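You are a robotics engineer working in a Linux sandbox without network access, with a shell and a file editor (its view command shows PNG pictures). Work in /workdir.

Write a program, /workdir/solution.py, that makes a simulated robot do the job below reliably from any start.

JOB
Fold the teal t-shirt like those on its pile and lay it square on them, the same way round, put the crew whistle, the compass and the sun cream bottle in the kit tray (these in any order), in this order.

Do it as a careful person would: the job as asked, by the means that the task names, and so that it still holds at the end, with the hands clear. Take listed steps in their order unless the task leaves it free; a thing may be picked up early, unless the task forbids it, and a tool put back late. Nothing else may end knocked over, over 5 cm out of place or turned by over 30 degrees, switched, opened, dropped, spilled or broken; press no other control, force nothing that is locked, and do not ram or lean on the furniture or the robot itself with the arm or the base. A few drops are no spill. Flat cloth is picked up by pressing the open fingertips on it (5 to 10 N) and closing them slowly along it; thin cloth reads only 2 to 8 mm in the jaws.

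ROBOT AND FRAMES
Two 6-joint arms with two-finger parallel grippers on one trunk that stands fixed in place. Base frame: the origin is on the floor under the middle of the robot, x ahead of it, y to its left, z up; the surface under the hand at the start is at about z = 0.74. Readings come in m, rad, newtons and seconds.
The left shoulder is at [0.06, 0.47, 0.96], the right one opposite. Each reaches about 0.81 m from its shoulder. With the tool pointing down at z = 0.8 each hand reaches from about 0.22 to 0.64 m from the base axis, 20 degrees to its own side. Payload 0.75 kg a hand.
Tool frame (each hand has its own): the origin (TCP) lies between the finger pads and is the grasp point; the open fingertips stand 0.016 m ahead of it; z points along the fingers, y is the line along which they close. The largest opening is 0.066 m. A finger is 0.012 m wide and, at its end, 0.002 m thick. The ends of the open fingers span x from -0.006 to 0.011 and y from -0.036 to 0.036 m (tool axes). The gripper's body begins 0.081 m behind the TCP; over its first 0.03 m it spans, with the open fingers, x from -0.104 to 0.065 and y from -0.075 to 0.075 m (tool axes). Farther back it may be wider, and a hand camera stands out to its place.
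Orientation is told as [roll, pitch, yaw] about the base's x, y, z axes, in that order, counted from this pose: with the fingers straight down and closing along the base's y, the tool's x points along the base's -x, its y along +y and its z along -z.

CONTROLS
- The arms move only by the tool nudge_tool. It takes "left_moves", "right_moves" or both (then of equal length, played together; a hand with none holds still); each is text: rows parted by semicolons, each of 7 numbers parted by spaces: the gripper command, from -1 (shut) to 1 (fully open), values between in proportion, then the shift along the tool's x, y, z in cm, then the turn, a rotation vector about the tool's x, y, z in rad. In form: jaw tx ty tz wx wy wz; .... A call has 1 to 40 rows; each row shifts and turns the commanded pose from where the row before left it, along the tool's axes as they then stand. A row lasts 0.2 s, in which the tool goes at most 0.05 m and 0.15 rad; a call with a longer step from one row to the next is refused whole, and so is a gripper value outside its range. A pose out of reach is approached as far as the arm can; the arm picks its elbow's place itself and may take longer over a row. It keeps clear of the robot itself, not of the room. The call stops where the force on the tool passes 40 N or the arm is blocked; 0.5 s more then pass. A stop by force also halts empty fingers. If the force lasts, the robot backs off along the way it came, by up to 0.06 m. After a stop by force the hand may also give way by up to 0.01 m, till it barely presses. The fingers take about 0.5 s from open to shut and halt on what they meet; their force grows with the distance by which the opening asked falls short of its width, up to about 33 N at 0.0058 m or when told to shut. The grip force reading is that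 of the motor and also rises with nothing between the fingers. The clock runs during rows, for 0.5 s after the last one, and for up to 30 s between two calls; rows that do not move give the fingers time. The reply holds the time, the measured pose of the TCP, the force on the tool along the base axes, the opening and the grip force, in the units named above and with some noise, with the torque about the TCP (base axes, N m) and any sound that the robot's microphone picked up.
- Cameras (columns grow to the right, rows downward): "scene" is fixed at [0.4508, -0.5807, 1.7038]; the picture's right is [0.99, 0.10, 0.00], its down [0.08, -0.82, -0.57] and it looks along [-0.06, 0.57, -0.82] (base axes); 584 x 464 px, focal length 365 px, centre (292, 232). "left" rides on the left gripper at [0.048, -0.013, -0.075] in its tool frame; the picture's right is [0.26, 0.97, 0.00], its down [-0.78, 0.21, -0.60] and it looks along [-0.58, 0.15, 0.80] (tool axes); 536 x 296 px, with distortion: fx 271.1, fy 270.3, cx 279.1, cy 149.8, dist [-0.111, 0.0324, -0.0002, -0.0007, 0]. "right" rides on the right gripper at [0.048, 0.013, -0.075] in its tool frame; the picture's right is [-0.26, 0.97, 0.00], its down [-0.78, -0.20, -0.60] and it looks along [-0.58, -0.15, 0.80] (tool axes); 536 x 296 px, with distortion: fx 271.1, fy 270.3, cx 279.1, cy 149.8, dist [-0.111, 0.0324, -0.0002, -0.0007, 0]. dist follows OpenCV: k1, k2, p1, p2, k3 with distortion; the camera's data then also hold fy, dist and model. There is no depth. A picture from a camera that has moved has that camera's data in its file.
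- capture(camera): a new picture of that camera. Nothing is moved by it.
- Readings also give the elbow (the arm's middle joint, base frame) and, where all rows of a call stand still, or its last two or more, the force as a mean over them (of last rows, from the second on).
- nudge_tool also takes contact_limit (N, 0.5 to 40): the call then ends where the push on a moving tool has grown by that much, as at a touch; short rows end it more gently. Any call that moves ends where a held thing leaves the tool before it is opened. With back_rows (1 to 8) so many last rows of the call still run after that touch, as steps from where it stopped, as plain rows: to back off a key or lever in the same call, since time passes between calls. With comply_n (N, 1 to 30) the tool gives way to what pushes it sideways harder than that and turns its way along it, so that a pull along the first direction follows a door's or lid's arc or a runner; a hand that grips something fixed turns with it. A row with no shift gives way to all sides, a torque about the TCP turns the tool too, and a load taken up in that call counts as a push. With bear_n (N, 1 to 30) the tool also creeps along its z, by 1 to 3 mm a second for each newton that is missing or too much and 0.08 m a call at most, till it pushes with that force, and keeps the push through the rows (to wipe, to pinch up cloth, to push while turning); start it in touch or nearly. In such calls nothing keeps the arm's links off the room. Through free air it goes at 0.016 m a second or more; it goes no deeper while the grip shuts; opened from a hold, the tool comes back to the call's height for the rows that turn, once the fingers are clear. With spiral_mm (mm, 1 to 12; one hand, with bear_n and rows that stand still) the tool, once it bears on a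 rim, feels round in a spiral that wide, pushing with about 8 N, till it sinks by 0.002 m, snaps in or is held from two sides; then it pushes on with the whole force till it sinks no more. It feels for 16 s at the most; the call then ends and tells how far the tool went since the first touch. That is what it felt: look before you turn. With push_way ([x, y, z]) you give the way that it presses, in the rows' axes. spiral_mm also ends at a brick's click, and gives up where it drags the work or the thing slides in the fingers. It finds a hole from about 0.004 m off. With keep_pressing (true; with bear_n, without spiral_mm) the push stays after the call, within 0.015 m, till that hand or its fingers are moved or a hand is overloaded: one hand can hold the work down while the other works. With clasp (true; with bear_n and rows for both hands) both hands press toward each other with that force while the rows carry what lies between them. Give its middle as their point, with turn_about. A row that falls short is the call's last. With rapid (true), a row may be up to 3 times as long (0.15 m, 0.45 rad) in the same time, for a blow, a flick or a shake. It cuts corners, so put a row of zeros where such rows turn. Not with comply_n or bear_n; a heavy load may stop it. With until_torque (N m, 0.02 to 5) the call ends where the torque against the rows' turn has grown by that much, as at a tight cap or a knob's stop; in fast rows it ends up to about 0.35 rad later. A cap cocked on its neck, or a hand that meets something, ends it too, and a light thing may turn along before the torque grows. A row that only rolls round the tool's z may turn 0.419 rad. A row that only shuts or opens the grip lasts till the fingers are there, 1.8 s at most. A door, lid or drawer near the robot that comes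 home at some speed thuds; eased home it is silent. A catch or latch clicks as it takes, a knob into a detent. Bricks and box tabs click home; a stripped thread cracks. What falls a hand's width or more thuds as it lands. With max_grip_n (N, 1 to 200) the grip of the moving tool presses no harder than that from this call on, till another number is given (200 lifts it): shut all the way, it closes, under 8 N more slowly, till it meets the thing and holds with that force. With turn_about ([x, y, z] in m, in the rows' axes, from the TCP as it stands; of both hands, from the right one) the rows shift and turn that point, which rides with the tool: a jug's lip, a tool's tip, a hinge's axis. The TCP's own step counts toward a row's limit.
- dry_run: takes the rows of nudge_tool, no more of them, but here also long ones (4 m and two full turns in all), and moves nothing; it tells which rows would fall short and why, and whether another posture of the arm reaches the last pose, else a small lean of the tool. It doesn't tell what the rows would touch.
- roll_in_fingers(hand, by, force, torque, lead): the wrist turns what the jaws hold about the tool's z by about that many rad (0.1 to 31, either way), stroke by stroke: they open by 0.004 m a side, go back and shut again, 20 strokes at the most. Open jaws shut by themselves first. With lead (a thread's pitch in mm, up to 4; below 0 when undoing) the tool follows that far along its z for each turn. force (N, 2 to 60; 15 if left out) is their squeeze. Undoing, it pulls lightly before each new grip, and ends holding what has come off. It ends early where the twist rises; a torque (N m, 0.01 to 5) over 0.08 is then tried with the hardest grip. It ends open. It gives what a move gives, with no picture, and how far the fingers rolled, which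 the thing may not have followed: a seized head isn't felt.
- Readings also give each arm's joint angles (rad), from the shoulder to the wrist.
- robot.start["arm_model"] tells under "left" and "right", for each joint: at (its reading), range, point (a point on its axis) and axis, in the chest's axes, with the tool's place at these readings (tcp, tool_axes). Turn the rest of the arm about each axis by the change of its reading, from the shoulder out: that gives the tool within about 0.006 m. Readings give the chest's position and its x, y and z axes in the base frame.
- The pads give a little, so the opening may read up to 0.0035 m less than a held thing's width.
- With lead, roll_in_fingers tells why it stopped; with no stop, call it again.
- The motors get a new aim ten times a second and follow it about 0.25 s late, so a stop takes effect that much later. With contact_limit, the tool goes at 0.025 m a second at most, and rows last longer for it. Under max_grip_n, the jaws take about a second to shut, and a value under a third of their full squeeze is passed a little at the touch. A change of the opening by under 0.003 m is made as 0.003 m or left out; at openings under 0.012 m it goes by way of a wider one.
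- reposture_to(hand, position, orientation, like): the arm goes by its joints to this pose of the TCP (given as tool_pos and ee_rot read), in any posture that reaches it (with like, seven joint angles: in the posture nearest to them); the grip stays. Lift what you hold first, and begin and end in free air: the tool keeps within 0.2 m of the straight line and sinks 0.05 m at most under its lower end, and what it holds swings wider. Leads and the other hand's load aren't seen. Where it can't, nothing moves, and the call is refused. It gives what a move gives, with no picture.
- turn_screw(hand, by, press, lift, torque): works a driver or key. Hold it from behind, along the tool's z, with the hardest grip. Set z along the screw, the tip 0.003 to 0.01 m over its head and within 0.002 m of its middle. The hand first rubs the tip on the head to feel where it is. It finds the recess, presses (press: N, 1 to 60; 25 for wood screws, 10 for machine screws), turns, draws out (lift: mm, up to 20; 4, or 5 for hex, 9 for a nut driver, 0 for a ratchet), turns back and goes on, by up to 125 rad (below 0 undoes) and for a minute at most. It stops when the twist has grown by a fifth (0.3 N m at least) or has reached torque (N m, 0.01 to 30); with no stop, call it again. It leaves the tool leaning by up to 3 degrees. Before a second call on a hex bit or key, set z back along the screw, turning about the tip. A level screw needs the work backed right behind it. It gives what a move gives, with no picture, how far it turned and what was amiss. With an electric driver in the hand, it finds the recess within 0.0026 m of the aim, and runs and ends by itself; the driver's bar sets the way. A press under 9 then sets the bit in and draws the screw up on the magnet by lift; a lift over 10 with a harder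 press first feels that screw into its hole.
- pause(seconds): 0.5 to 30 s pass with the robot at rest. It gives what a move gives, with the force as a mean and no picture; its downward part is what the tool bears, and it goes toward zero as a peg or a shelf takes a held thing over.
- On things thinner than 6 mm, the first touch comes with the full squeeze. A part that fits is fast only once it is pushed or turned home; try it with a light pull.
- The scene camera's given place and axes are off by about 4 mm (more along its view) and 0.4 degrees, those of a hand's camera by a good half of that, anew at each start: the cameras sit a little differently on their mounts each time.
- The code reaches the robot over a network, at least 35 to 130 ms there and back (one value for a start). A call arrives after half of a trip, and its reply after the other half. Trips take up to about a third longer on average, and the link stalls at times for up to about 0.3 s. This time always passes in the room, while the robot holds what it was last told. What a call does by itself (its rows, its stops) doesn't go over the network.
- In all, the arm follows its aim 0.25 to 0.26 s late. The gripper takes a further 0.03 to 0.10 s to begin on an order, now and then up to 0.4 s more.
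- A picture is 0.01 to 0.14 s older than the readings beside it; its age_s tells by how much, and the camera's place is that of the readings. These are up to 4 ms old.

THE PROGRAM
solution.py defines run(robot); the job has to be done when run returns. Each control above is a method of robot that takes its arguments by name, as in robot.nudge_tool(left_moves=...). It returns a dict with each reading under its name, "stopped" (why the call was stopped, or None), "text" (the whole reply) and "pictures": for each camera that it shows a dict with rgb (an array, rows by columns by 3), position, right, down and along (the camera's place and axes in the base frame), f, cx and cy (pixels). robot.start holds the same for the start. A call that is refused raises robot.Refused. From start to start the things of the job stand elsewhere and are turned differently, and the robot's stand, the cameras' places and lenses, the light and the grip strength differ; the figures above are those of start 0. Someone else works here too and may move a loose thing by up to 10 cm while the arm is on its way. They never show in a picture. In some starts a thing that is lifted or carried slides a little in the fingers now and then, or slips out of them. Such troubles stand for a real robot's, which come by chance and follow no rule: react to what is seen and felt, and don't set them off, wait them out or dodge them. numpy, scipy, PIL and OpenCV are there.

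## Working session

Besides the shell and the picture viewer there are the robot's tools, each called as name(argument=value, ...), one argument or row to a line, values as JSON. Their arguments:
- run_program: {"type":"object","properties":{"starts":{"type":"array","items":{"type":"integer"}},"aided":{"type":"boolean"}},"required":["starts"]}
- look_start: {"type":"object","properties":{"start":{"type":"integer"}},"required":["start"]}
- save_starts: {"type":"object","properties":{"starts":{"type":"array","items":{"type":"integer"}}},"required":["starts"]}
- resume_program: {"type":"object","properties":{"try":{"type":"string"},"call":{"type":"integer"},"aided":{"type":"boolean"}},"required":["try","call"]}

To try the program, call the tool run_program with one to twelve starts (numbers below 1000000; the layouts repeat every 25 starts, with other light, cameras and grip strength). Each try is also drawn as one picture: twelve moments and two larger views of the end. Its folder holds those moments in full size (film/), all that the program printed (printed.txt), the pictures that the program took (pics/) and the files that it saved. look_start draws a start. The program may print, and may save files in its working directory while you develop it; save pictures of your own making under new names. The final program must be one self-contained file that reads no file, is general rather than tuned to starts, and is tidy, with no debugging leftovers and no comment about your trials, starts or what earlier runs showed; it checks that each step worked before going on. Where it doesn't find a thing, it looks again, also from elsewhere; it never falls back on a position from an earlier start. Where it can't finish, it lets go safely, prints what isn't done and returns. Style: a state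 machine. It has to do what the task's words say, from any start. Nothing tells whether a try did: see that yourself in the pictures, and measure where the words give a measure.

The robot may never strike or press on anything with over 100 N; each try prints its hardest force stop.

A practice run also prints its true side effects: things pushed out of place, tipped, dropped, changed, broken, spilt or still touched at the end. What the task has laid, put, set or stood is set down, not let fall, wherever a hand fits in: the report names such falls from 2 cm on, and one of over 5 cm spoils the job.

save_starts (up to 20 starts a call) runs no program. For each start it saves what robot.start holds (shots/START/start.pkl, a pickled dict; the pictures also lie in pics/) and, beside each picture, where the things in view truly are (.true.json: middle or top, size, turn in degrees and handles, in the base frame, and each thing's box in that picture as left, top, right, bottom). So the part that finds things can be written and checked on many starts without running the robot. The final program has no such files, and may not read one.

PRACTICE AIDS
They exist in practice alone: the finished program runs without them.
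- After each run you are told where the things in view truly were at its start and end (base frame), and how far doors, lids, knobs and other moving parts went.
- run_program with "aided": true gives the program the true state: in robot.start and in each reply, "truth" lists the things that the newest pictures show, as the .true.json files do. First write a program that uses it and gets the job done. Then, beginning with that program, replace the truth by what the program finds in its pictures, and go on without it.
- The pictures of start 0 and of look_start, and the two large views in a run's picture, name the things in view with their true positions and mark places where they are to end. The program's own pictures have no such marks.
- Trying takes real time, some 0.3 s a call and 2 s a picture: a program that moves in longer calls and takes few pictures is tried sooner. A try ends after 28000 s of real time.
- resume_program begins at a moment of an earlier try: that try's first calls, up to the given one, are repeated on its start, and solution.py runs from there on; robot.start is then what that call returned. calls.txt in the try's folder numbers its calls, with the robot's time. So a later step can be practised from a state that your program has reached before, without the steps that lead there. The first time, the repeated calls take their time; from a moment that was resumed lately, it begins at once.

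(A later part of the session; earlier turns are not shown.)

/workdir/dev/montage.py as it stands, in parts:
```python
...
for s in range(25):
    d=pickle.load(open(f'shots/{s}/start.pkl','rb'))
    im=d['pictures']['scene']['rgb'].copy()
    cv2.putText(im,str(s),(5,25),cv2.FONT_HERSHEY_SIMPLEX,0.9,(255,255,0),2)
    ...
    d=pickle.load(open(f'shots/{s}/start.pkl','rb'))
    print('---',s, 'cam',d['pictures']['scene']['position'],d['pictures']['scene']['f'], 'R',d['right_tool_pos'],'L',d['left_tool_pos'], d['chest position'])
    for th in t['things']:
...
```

View /workdir/dev/m0.png

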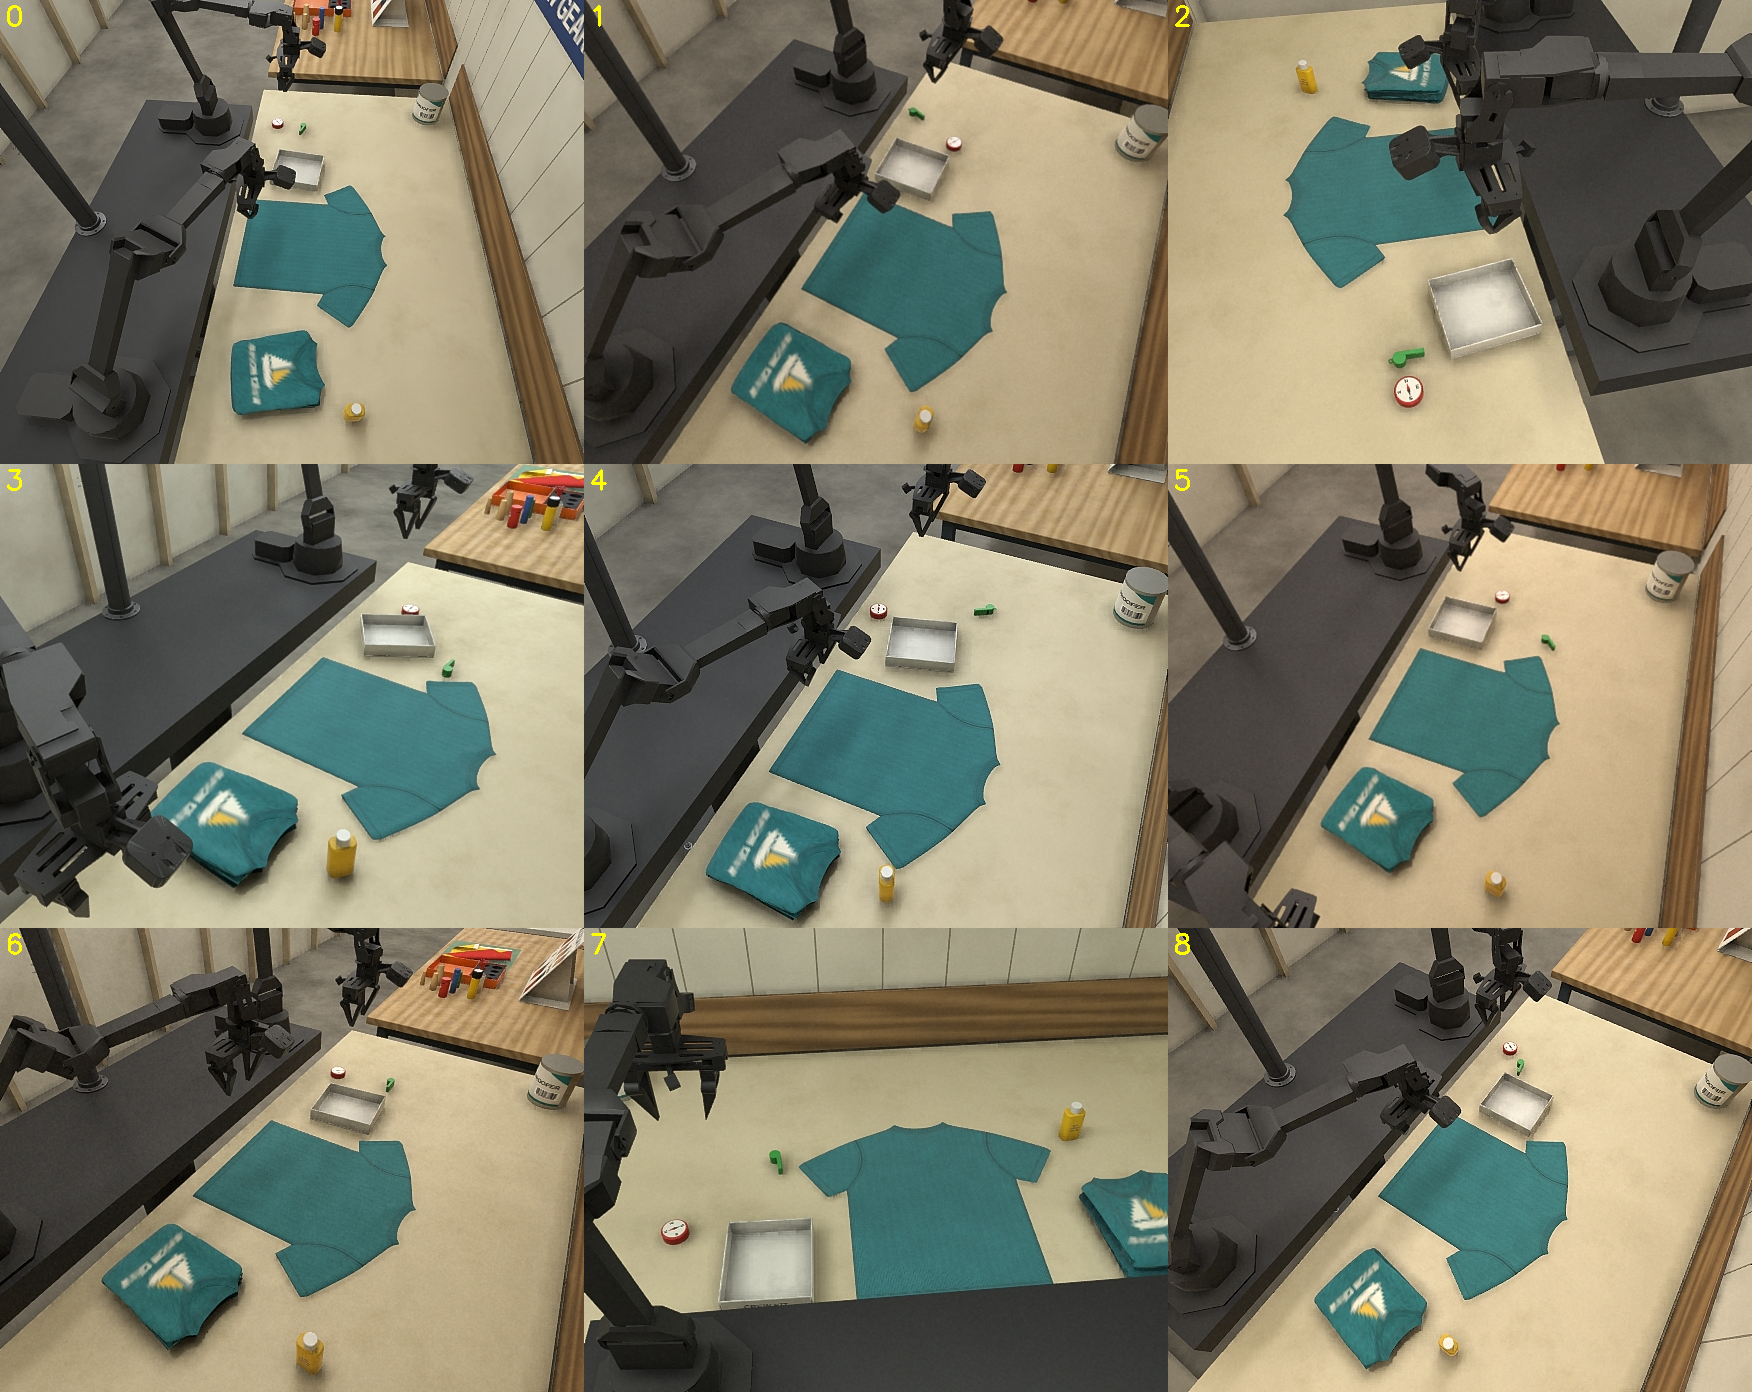

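View /workdir/dev/m1.png

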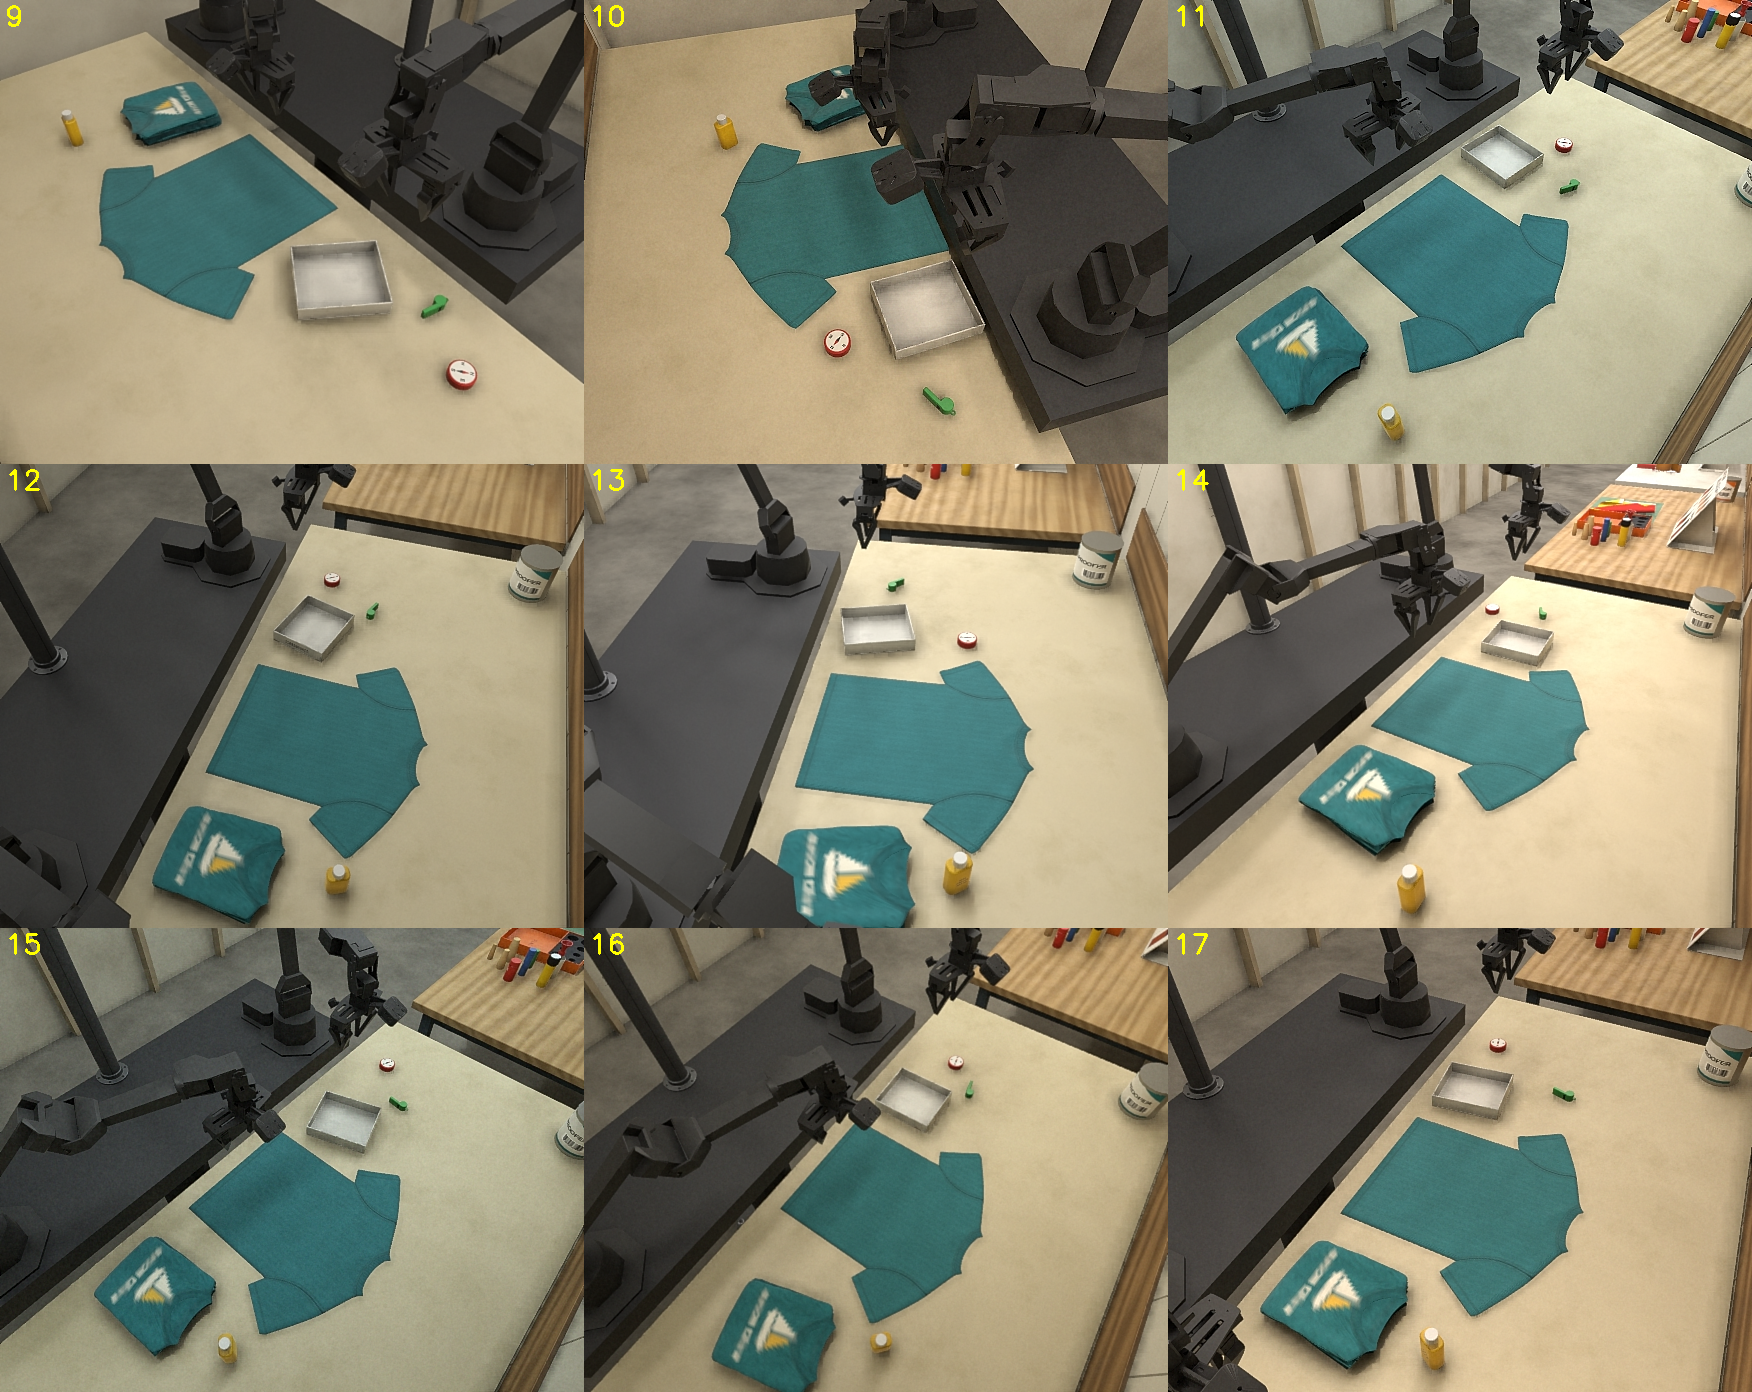

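View /workdir/dev/m2.png

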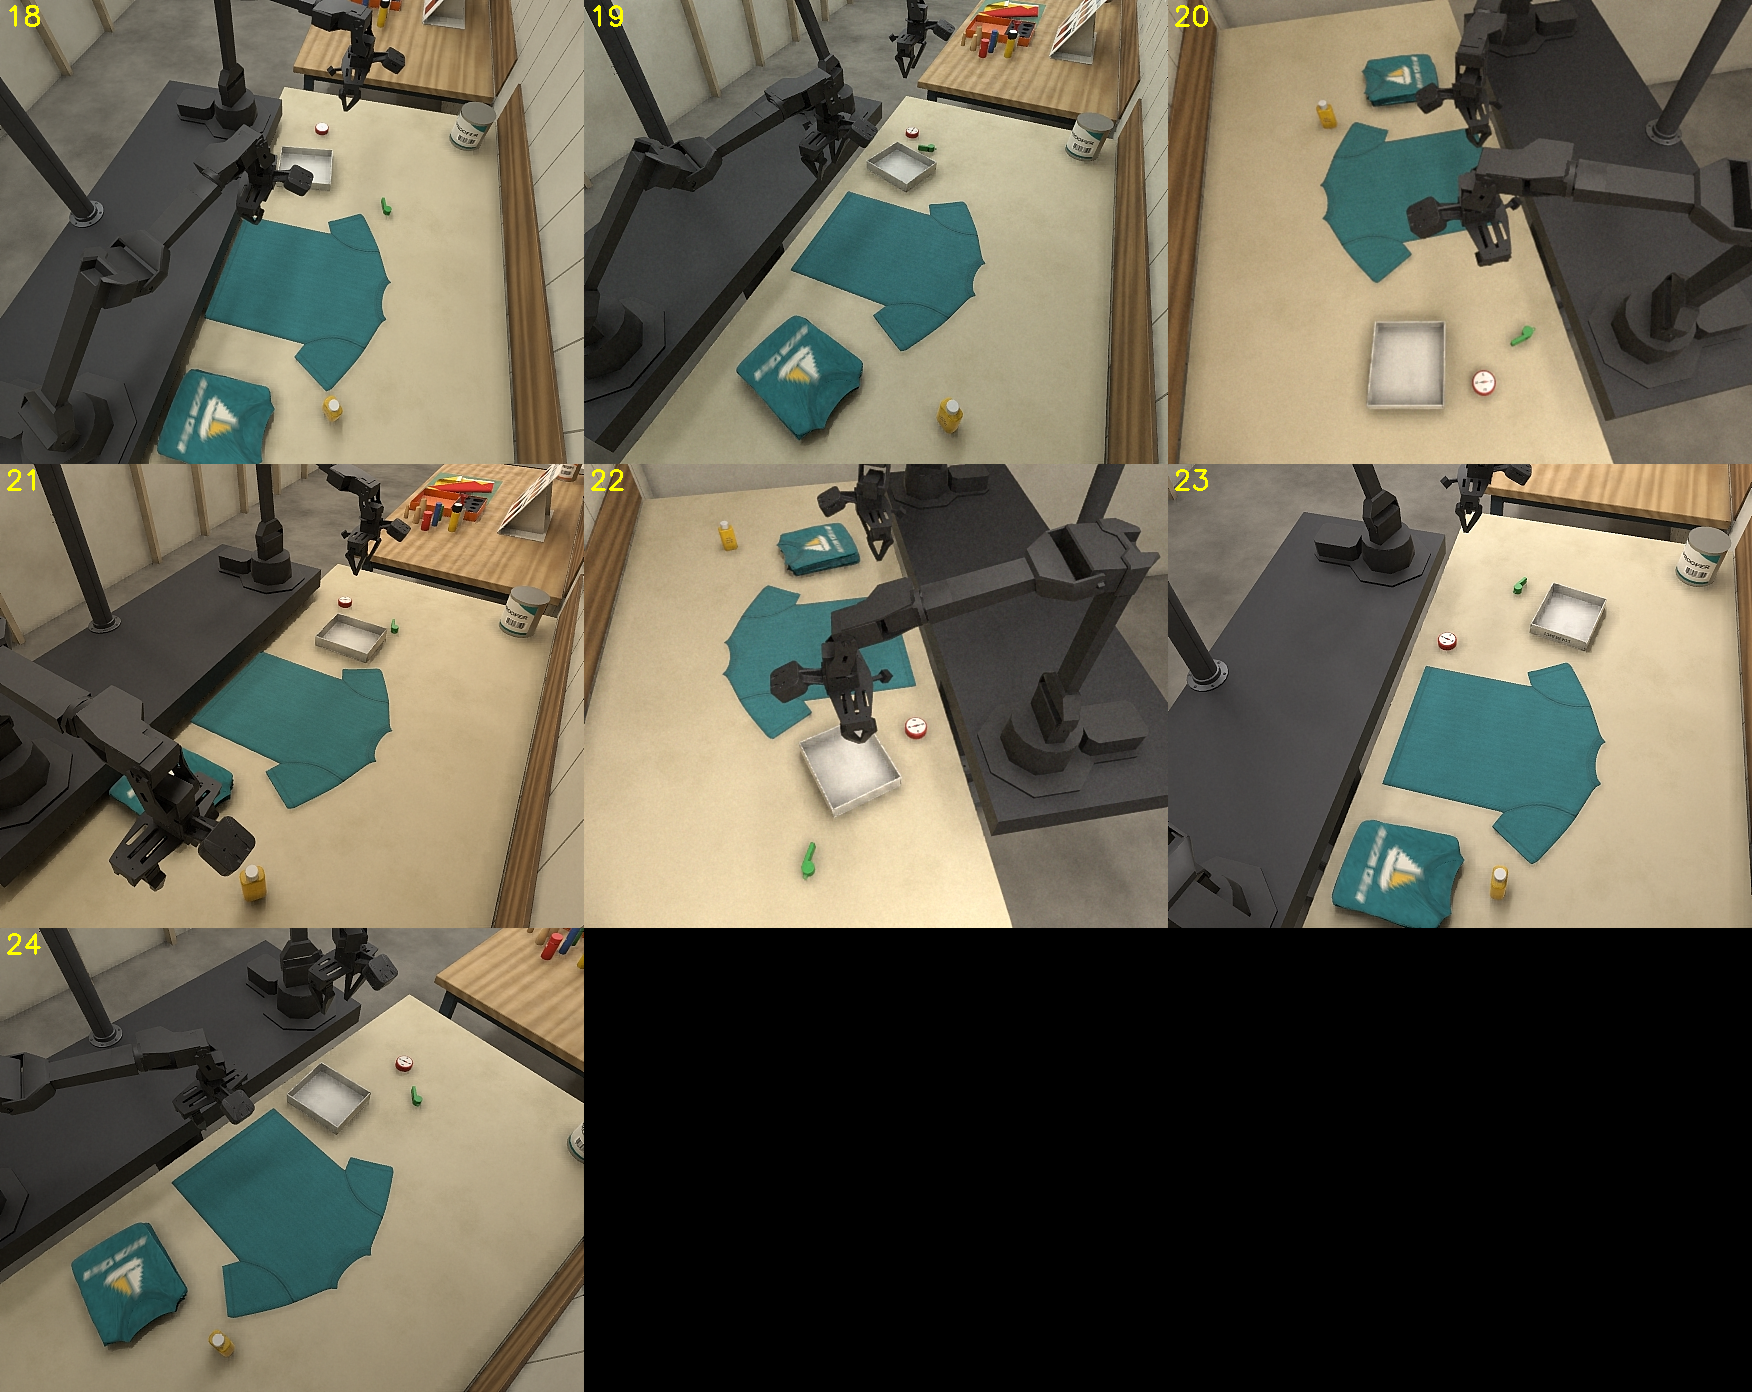

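```bash
cd /workdir; cat > dev/rect.py <<'EOF'
import pickle, numpy as np, cv2, sys, json
from PIL import Image
def project(cam,P):
    d=P-np.asarray(cam['position'])
    z=d@np.asarray(cam['along']); x=d@np.asarray(cam['right'])/z; y=d@np.asarray(cam['down'])/z
    if 'dist' in cam:
        k1,k2,p1,p2,k3=cam['dist']; r2=x*x+y*y
        g=1+k1*r2+k2*r2*r2+k3*r2**3
        x,y=x*g+2*p1*x*y+p2*(r2+2*x*x), y*g+p1*(r2+2*y*y)+2*p2*x*y
    return np.stack([cam['f']*x+cam['cx'],cam.get('fy',cam['f'])*y+cam['cy']],-1)
def top(cam,z,x0=0.15,x1=0.75,y0=-0.5,y1=0.7,res=0.001,grid=True):
    xs=np.arange(x1,x0,-res); ys=np.arange(y1,y0,-res)
    X,Y=np.meshgrid(xs,ys,indexing='ij')
    uv=project(cam,np.stack([X,Y,np.full_like(X,z)],-1)).astype(np.float32)-0.5
    im=cv2.remap(cam['rgb'],uv[...,0],uv[...,1],cv2.INTER_CUBIC)
    if grid:
        for x in np.arange(0.2,x1,0.1):
            r=int(round((x1-x)/res)); 
            if 0<=r<im.shape[0]:
                im[r,::4]=(255,0,0); cv2.putText(im,'%.1f'%x,(2,r-2),0,0.4,(255,0,0),1)
        for y in np.arange(-0.6,y1,0.1):
            c=int(round((y1-y)/res)); 
            if 0<=c<im.shape[1]:
                im[::4,c]=(255,0,0); cv2.putText(im,'%.1f'%y,(c+2,10),0,0.4,(255,0,0),1)
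    return im
if __name__=='__main__':
    ims=[]
    for s in (23,4):
        d=pickle.load(open(f'shots/{s}/start.pkl','rb'))
        ims.append(top(d['pictures']['scene'],0.743))
    Image.fromarray(np.vstack(ims)).save('dev/t.png')
EOF
python3 dev/rect.py
```

```text
(no output)
```

View /workdir/dev/t.png

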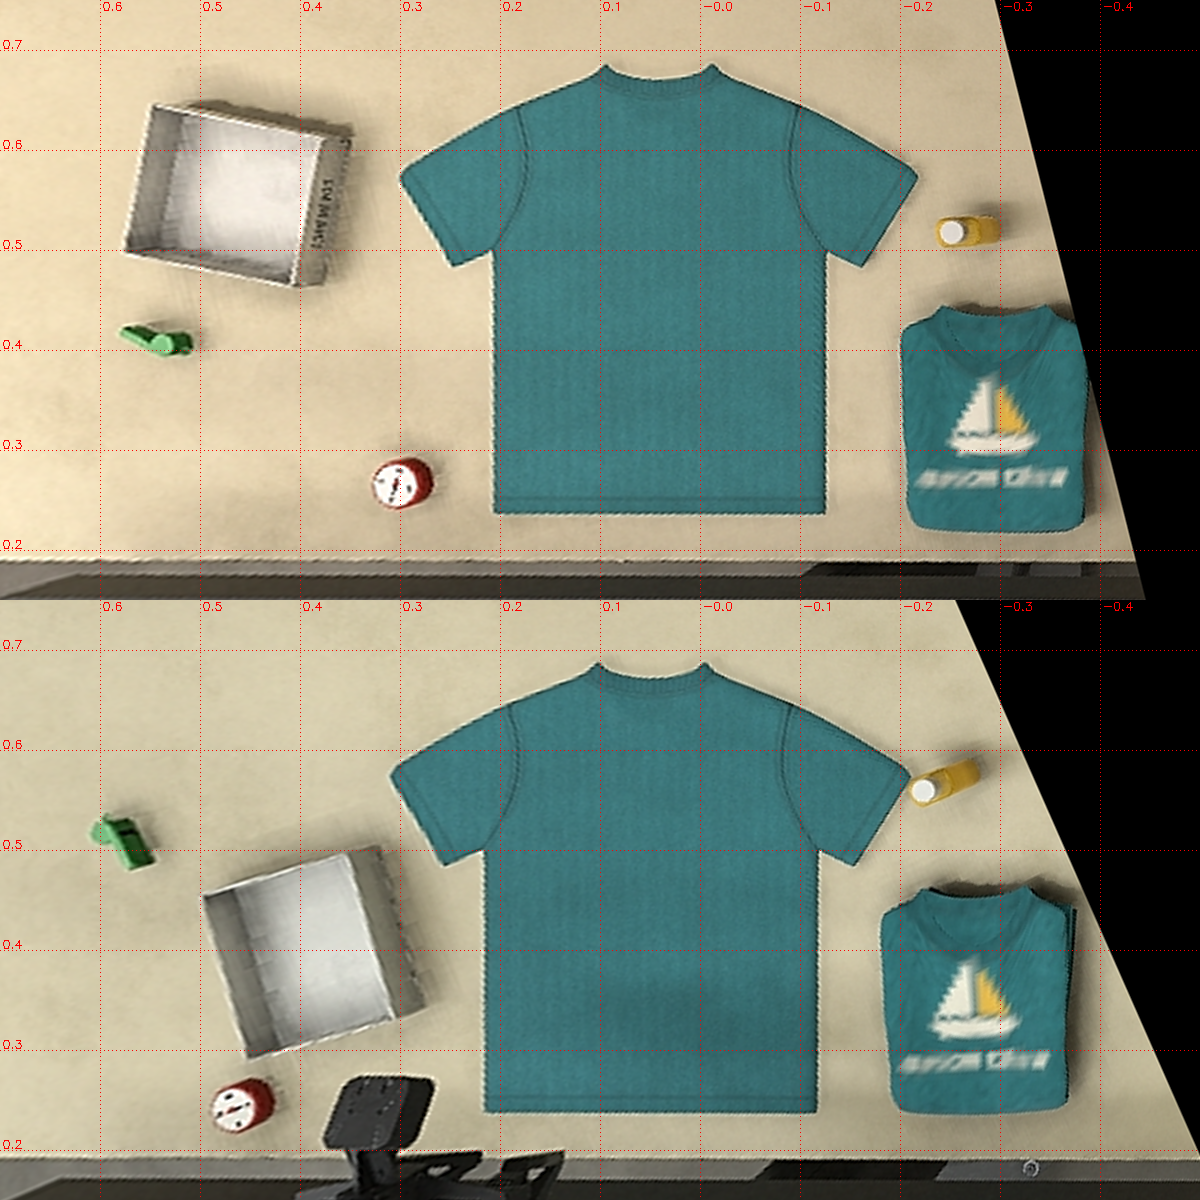

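```bash
cd /workdir; cat > dev/lib0.py <<'EOF'
import math, time
import numpy as np, cv2
from scipy.spatial.transform import Rotation as Rot, Slerp
from PIL import Image
np.set_printoptions(precision=4, suppress=True, linewidth=200)
R0 = np.diag([-1.0, 1.0, -1.0])
SH = {'left': np.array([0.06, 0.47, 0.96]), 'right': np.array([0.06, -0.47, 0.96])}
def rot_of(rpy): return Rot.from_euler('xyz', rpy).as_matrix() @ R0
def rpy_of(R): return Rot.from_matrix(R @ R0.T).as_euler('xyz')
def down(yaw=0.0, tilt=0.0, toward=0.0):
    """yaw about vertical, then fingers lean by tilt toward azimuth `toward`"""
    ax = np.array([math.sin(toward), -math.cos(toward), 0.0])
    return Rot.from_rotvec(ax * tilt).as_matrix() @ Rot.from_euler('z', yaw).as_matrix() @ R0
class Bot:
    def __init__(s, robot):
        s.r = robot; s.last = robot.start; s.n = 0
        s.p = {}; s.R = {}; s.jaw = {}
        for h in SH:
            s.sync(h); s.jaw[h] = min(1.0, s.last[h + '_finger_gap'] / 0.033 - 1)
            if s.last[h + '_finger_gap']>0.064: s.jaw[h]=1.0
            if s.last[h + '_finger_force']>5: s.jaw[h]=-1.0
    def pos(s, h): return np.array(s.last[h + '_tool_pos'])
    def rot(s, h): return rot_of(s.last[h + '_ee_rot'])
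    def sync(s, h): s.p[h] = s.pos(h); s.R[h] = s.rot(h)
    def show(s, tag, hands=('left','right')):
        for h in hands:
            e = Rot.from_matrix(s.rot(h) @ s.R[h].T).as_rotvec()
            print(f"{tag:12s} t={s.last['time']:.1f} {h[0]} pos={s.pos(h)} err={np.round((s.pos(h)-s.p[h])*1000,1)} rerr={np.round(np.degrees(e),1)} F={s.last[h+'_force']} gap={s.last[h+'_finger_gap']} ff={s.last[h+'_finger_force']} stop={s.last['stopped']}")
    def play(s, paths, tag='', **kw):
        """paths: {hand: [(pos,R,jaw),...]} one pose per row"""
        n = max(len(v) for v in paths.values())
        for i in range(0, n, 40):
            args = {}
            for h, path in paths.items():
                rows = []
                for k in range(i, min(n, i + 40)):
                    p, R, j = path[min(k, len(path) - 1)]
                    d = s.R[h].T @ (np.asarray(p) - s.p[h]) * 100
                    w = Rot.from_matrix(s.R[h].T @ R).as_rotvec()
                    rows.append('%.3f %.4f %.4f %.4f %.5f %.5f %.5f' % (j, *d, *w))
                    s.p[h] = np.array(p, float); s.R[h] = R; s.jaw[h] = j
                args[h + '_moves'] = '; '.join(rows)
            t0=time.time()
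            s.last = s.r.nudge_tool(**args, **kw); s.n += 1
            s.show(tag, paths.keys())
            if s.last['stopped']:
                for h in paths: s.sync(h)
                break
        return s.last
    def line(s, h, p, R=None, jaw=None, step=0.03, rstep=0.12, n=None, frm=None):
        p0, Ra = (s.p[h], s.R[h]) if frm is None else frm[:2]
        R = Ra if R is None else R; jaw = (s.jaw[h] if frm is None else frm[2]) if jaw is None else jaw
        p = np.asarray(p, float)
        w = Rot.from_matrix(R @ Ra.T).as_rotvec()
        if n is None: n = max(1, math.ceil(np.linalg.norm(p - p0) / step), math.ceil(np.linalg.norm(w) / rstep))
        return [(p0 + (p - p0) * k / n, Rot.from_rotvec(w * k / n).as_matrix() @ Ra, jaw) for k in range(1, n + 1)]
    def go(s, h, p, R=None, jaw=None, step=0.03, tag='go', **kw):
        return s.play({h: s.line(h, p, R, jaw, step)}, tag=tag, **kw)
    def hold(s, h, n, jaw=None):
        return [(s.p[h], s.R[h], s.jaw[h] if jaw is None else jaw)] * n
    def snap(s, cam, name):
        t0=time.time()
        out = s.r.capture(camera=cam)
        Image.fromarray(out['pictures'][cam]['rgb']).save(name + '.png')
        return out
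EOF
cat > dev/e1.py <<'EOF'
def run(robot):
    import os
    print(os.getcwd(), os.listdir('.'), os.path.exists('/workdir/dev/lib0.py'))
    b = Bot(robot)
    t0=time.time()
    for i in range(3):
        b.play({'right': b.hold('right', 2)}, 'zero')
    print(b.last['text']); print(b.last.keys(), b.last['pictures'].keys())
    b.go('right', [0.27, -0.08, 0.85], down(0))
    for i in range(2):
        b.play({'right': b.hold('right', 2)}, 'zero')
    b.go('right', [0.27, -0.075, 0.785], down(0))
    b.snap('right','a_right')
    print('real',time.time()-t0)
    b.play({'right': b.hold('right', 12)}, 'bear', bear_n=7)
    print(b.last['text'])
    b.snap('right','b_right')
    b.play({'right': [(b.p['right'], b.R['right'], j) for j in np.linspace(0.85, -1, 12)]}, 'close', bear_n=7)
    print(b.last['text'])
    b.snap('right','c_right')
    b.snap('scene','c_scene')
    b.sync('right')
    b.go('right', b.p['right']+[0,0,0.04], step=0.01)
    b.snap('right','d_right')
    b.snap('scene','d_scene')
    b.go('right', b.p['right']+[0.05,0.05,0.08], step=0.015)
    b.snap('right','e_right')
    o=b.snap('scene','e_scene')
    print(o.get('truth'))
    print('real',time.time()-t0)
EOF
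cat dev/lib0.py dev/e1.py > solution.py
```

```text
(no output)
```

run_program(
  starts=[0],
  aided=true,
)

```text
start 0: the program ran to its end; ended at 24 s after 19 calls; force stops 0; side effects: crew tee is still touched; picture: runs/003_start0/film.png
truly, at the start (base frame, m): teal t-shirt middle [0.461, 0.05, 0.742], its own corners (two of the hem, then the upper outer ends) [[0.229, -0.117, 0.742], [0.23, 0.216, 0.742], [0.576, 0.302, 0.743], [0.576, -0.203, 0.743]], the middle of its top edge [0.664, 0.05, 0.742], 100% lying open; crew whistle middle [0.371, 0.589, 0.75], turned -113.0 degrees; kit tray top [0.376, 0.354, 0.744], turned -97.0 degrees; compass middle [0.272, 0.612, 0.749], turned 41.0 degrees; sun cream bottle middle [0.575, -0.424, 0.783], turned 8.0 degrees; kit tray middle [0.376, 0.354, 0.757], turned -97.0 degrees; folded teal t-shirt middle [0.389, -0.347, 0.771], turned -77.0 degrees; folded teal t-shirt middle [0.387, -0.338, 0.75], turned -79.0 degrees
truly, at the end (base frame, m): teal t-shirt middle [0.459, 0.05, 0.754], its own corners (two of the hem, then the upper outer ends) [[0.277, -0.029, 0.836], [0.219, 0.2, 0.745], [0.564, 0.297, 0.743], [0.563, -0.203, 0.742]], the middle of its top edge [0.657, 0.047, 0.742], 92% lying open; crew whistle middle [0.371, 0.589, 0.75], turned -113.0 degrees; kit tray top [0.376, 0.354, 0.744], turned -97.0 degrees; compass middle [0.272, 0.612, 0.749], turned 41.0 degrees; sun cream bottle middle [0.575, -0.424, 0.783], turned 8.0 degrees; kit tray middle [0.376, 0.354, 0.757], turned -97.0 degrees; folded teal t-shirt middle [0.389, -0.347, 0.771], turned -77.0 degrees; folded teal t-shirt middle [0.387, -0.338, 0.75], turned -79.0 degrees
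.1, -4.7, 9.3] gap=0.0042 ff=6.1 stop=None
time: 19.1
left_tool_pos: [0.3285, 0.4742, 1.0265]
left_ee_rot: [0.001, 0.009, 0.0]
left_force: [0.9, 0.2, 0.0]
left_mean force: [0.53, 0.04, 0.2]
left_moment: [-0.03, 0.05, 0.03]
left_finger_gap: 0.0659
left_finger_force: 0.1
left_joint angles: [-0.014, -0.286, 0.0, 1.984, -0.002, 1.452, -0.016]
left_elbow: [0.033, 0.4699, 1.2651]
right_tool_pos: [0.273, -0.0696, 0.7584]
right_ee_rot: [0.019, -0.009, -0.002]
right_force: [-3.1, -4.7, 9.3]
right_mean force: [-1.88, -4.5, 9.51]
right_moment: [0.05, 0.06, 0.0]
right_finger_gap: 0.0042
right_finger_force: 6.1
right_joint angles: [1.08, 0.653, 0.0, 1.667, 0.003, 0.801, 1.079]
right_elbow: [0.1679, -0.2679, 1.1619]
right joints allow a turn about the tool's z of: [1.92, -4.014]
chest position: [-0.0001, 0.0001, 0.9601]
chest axes: [[1.0, 0.0, 0.0001], [0.0, 1.0, 0.0], [-0.0001, 0.0, 1.0]]
go           t=21.0 r pos=[ 0.2682 -0.0789  0.7733] err=[ -4.8  -9.3 -25.1] rerr=[-2.6  1.4  0. ] F=[-0.1, -0.9, -3.9] gap=0.0038 ff=5.7 stop=None
go           t=23.6 r pos=[ 0.3192 -0.0216  0.8707] err=[-3.8 -2.  -7.7] rerr=[-0.5  0.3 -0. ] F=[-4.6, -7.4, -0.2] gap=0.0038 ff=5.4 stop=None
[{'name': 'teal t-shirt', 'centre': [0.459, 0.05, 0.754], 'corners': [[0.553, -0.209, 0.743], [0.626, -0.106, 0.741], [0.553, 0.304, 0.743], [0.219, 0.2, 0.745]], 'top_z': 0.869, 'own_corners': [[0.277, -0.029, 0.836], [0.219, 0.2, 0.745], [0.564, 0.297, 0.743], [0.563, -0.203, 0.742]], 'lies_open': 0.92, 'neck': [0.657, 0.047, 0.742]}, {'name': 'crew whistle', 'centre': [0.371, 0.589, 0.75], 'size': [0.056, 0.023, 0.02], 'yaw': -113.0, 'tilt': 0, 'foot_top_z': [0.74, 0.76]}, {'name': 'kit tray', 'top': [0.376, 0.354, 0.744], 'size': [0.14, 0.16], 'yaw': -97.0}, {'name': 'compass', 'centre': [0.272, 0.612, 0.749],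 'size': [0.048, 0.048, 0.019], 'yaw': 41.0, 'tilt': 0, 'foot_top_z': [0.74, 0.759]}, {'name': 'sun cream bottle', 'centre': [0.575, -0.424, 0.783], 'size': [0.042, 0.028, 0.086], 'yaw': 8.0, 'tilt': 0, 'foot_top_z': [0.74, 0.826]}, {'name': 'kit tray', 'centre': [0.376, 0.354, 0.757], 'size': [0.15, 0.17, 0.035], 'yaw': -97.0, 'tilt': 0, 'foot_top_z': [0.74, 0.775]}, {'name': 'folded teal t-shirt', 'centre': [0.389, -0.347, 0.771], 'size': [0.189, 0.229, 0.021], 'yaw': -77.0, 'tilt': 0, 'foot_top_z': [0.761, 0.782]}, {'name': 'folded teal t-shirt', 'centre': [0.387, -0.338, 0.75], 'size': [0.189, 0.229, 0.021], 'yaw': -79.0, 'tilt': 0, 'foot_top_z': [0.738, 0.762]}]
real 139.2193558216095
```

```bash
cd /workdir; ls -R runs/003_start0 | head -60; cut -c1-200 runs/003_start0/printed.txt | grep -v '^left_\|^right_\|^chest' | head -30; cat runs/003_start0/calls.txt | cut -c1-150
```

```text
runs/003_start0:
a_right.png
b_right.png
c_right.png
c_scene.png
calls.txt
d_right.png
d_scene.png
e_right.png
e_scene.png
film
film.png
pics
printed.txt
solution.py

runs/003_start0/film:
00_0s.png
01_5s.png
02_5s.png
03_11s.png
04_19s.png
05_19s.png
06_19s.png
07_19s.png
08_21s.png
09_24s.png
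10_24s.png
11_24s.png

runs/003_start0/pics:
000_left.json
000_left.png
000_right.json
000_right.png
000_scene.json
000_scene.png
009_right.json
009_right.png
012_right.json
012_right.png
015_right.json
015_right.png
016_scene.json
016_scene.png
018_right.json
018_right.png
019_scene.json
019_scene.png
021_right.json
021_right.png
022_scene.json
022_scene.png
/workdir/runs/003_start0 ['.link', 'solution.py', 'printed.txt', 'pics'] True
zero         t=1.0 r pos=[0.2882 0.0239 0.943 ] err=[ 0.   0.2 -2.2] rerr=[-0.  -0.   0.1] F=[3.3, 6.7, 2.3] gap=0.0659 ff=0.1 stop=None
zero         t=1.9 r pos=[0.2882 0.0239 0.9429] err=[ 0.   0.2 -2.3] rerr=[-0.1  0.   0. ] F=[2.8, 5.9, 1.9] gap=0.0659 ff=0.0 stop=None
zero         t=2.9 r pos=[0.2882 0.0239 0.9429] err=[ 0.   0.2 -2.3] rerr=[-0.1 -0.   0.1] F=[-0.7, -1.6, -1.3] gap=0.0659 ff=0.1 stop=None
time: 2.9
right joints allow a turn about the tool's z of: [1.92, -4.189]
dict_keys(['stopped', 'text', 'time', 'left_tool_pos', 'left_ee_rot', 'left_force', 'left_mean force', 'left_moment', 'left_finger_gap', 'left_finger_force', 'left_joint angles', 'left_elbow', 'right_
go           t=4.5 r pos=[ 0.269  -0.0794  0.8429] err=[-1.   0.6 -7.1] rerr=[-1.1  0.8  0. ] F=[3.4, 6.7, -1.7] gap=0.0659 ff=0.0 stop=None
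zero         t=5.5 r pos=[ 0.2686 -0.0801  0.8429] err=[-1.4 -0.1 -7.1] rerr=[-1.   0.8  0. ] F=[2.7, 7.5, -1.6] gap=0.0659 ff=0.1 stop=None
zero         t=6.4 r pos=[ 0.2686 -0.0802  0.843 ] err=[-1.4 -0.2 -7. ] rerr=[-1.   0.8  0. ] F=[3.7, 6.9, -1.1] gap=0.0659 ff=0.0 stop=None
go           t=7.6 r pos=[ 0.2732 -0.0709  0.7947] err=[3.2 4.1 9.7] rerr=[ 1.  -0.2  0. ] F=[1.1, 2.2, 2.1] gap=0.0659 ff=0.0 stop=None
real 6.3644633293151855
bear         t=10.8 r pos=[ 0.2728 -0.07    0.7595] err=[  2.8   5.  -25.5] rerr=[ 1.2 -0.4 -0.1] F=[-1.6, -3.5, 10.5] gap=0.0659 ff=0.0 stop=None
time: 10.8
right joints allow a turn about the tool's z of: [1.92, -4.014]
close        t=19.1 r pos=[ 0.273  -0.0696  0.7584] err=[  3.    5.4 -26.6] rerr=[ 1.1 -0.5 -0.1] F=[-3.1, -4.7, 9.3] gap=0.0042 ff=6.1 stop=None
time: 19.1
right joints allow a turn about the tool's z of: [1.92, -4.014]
go           t=21.0 r pos=[ 0.2682 -0.0789  0.7733] err=[ -4.8  -9.3 -25.1] rerr=[-2.6  1.4  0. ] F=[-0.1, -0.9, -3.9] gap=0.0038 ff=5.7 stop=None
go           t=23.6 r pos=[ 0.3192 -0.0216  0.8707] err=[-3.8 -2.  -7.7] rerr=[-0.5  0.3 -0. ] F=[-4.6, -7.4, -0.2] gap=0.0038 ff=5.4 stop=None
[{'name': 'teal t-shirt', 'centre': [0.459, 0.05, 0.754], 'corners': [[0.553, -0.209, 0.743], [0.626, -0.106, 0.741], [0.553, 0.304, 0.743], [0.219, 0.2, 0.745]], 'top_z': 0.869, 'own_corners': [[0.27
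real 139.2193558216095
1 1.0 s nudge_tool
2 1.9 s nudge_tool
3 2.9 s nudge_tool
4 4.5 s nudge_tool
5 5.5 s nudge_tool
6 6.4 s nudge_tool
7 7.6 s nudge_tool
8 7.7 s capture
9 10.8 s nudge_tool
10 10.8 s capture
11 19.1 s nudge_tool
12 19.2 s capture
13 19.3 s capture
14 21.0 s nudge_tool
15 21.1 s capture
16 21.3 s capture
17 23.6 s nudge_tool
18 23.7 s capture
19 23.8 s capture
```

View /workdir/runs/003_start0/film.png

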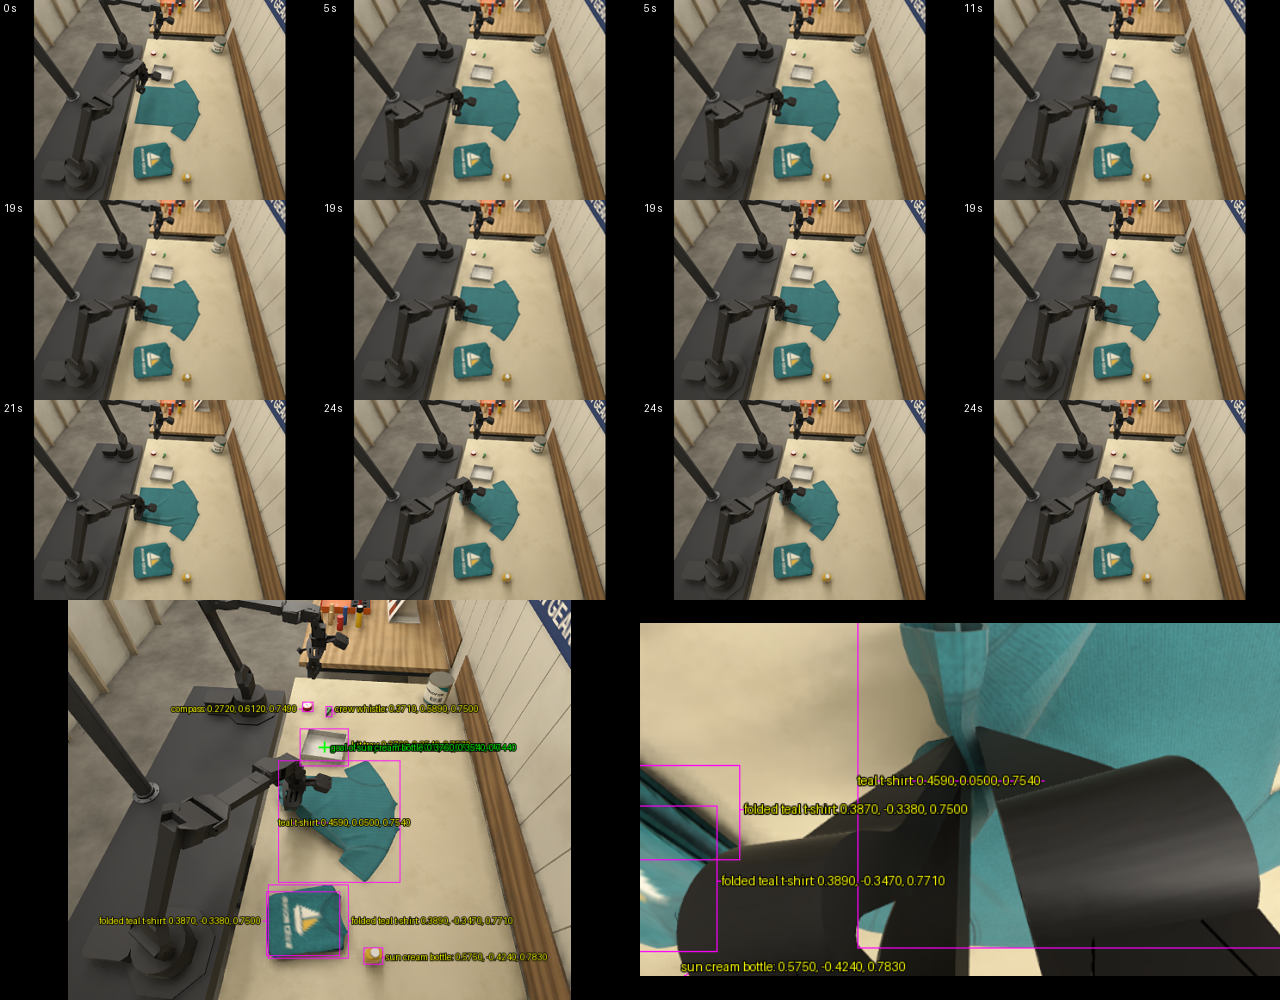

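```bash
cd /workdir; cat > dev/mont.py <<'EOF'
import sys, numpy as np, cv2
from PIL import Image
# usage: mont.py out cols scale files...
out, cols, sc = sys.argv[1], int(sys.argv[2]), float(sys.argv[3])
ims=[]
for f in sys.argv[4:]:
    im=np.array(Image.open(f).convert('RGB'))
    im=cv2.resize(im,None,fx=sc,fy=sc,interpolation=cv2.INTER_CUBIC if sc>1 else cv2.INTER_AREA)
    cv2.putText(im,f.split('/')[-1][:-4],(3,12),0,0.45,(255,255,0),1); ims.append(im)
H=max(i.shape[0] for i in ims); W=max(i.shape[1] for i in ims)
rows=[]
for r in range(0,len(ims),cols):
    h=max(i.shape[0] for i in ims[r:r+cols]); row=np.zeros((h,W*cols,3),np.uint8)
    for k,i in enumerate(ims[r:r+cols]): row[:i.shape[0],k*W:k*W+i.shape[1]]=i
    rows.append(row)
Image.fromarray(np.vstack(rows)).save(out)
EOF
R=runs/003_start0; python3 dev/mont.py dev/t.png 2 1 $R/a_right.png $R/b_right.png $R/c_right.png $R/d_right.png $R/d_scene.png $R/e_scene.png
```

```text
(no output)
```

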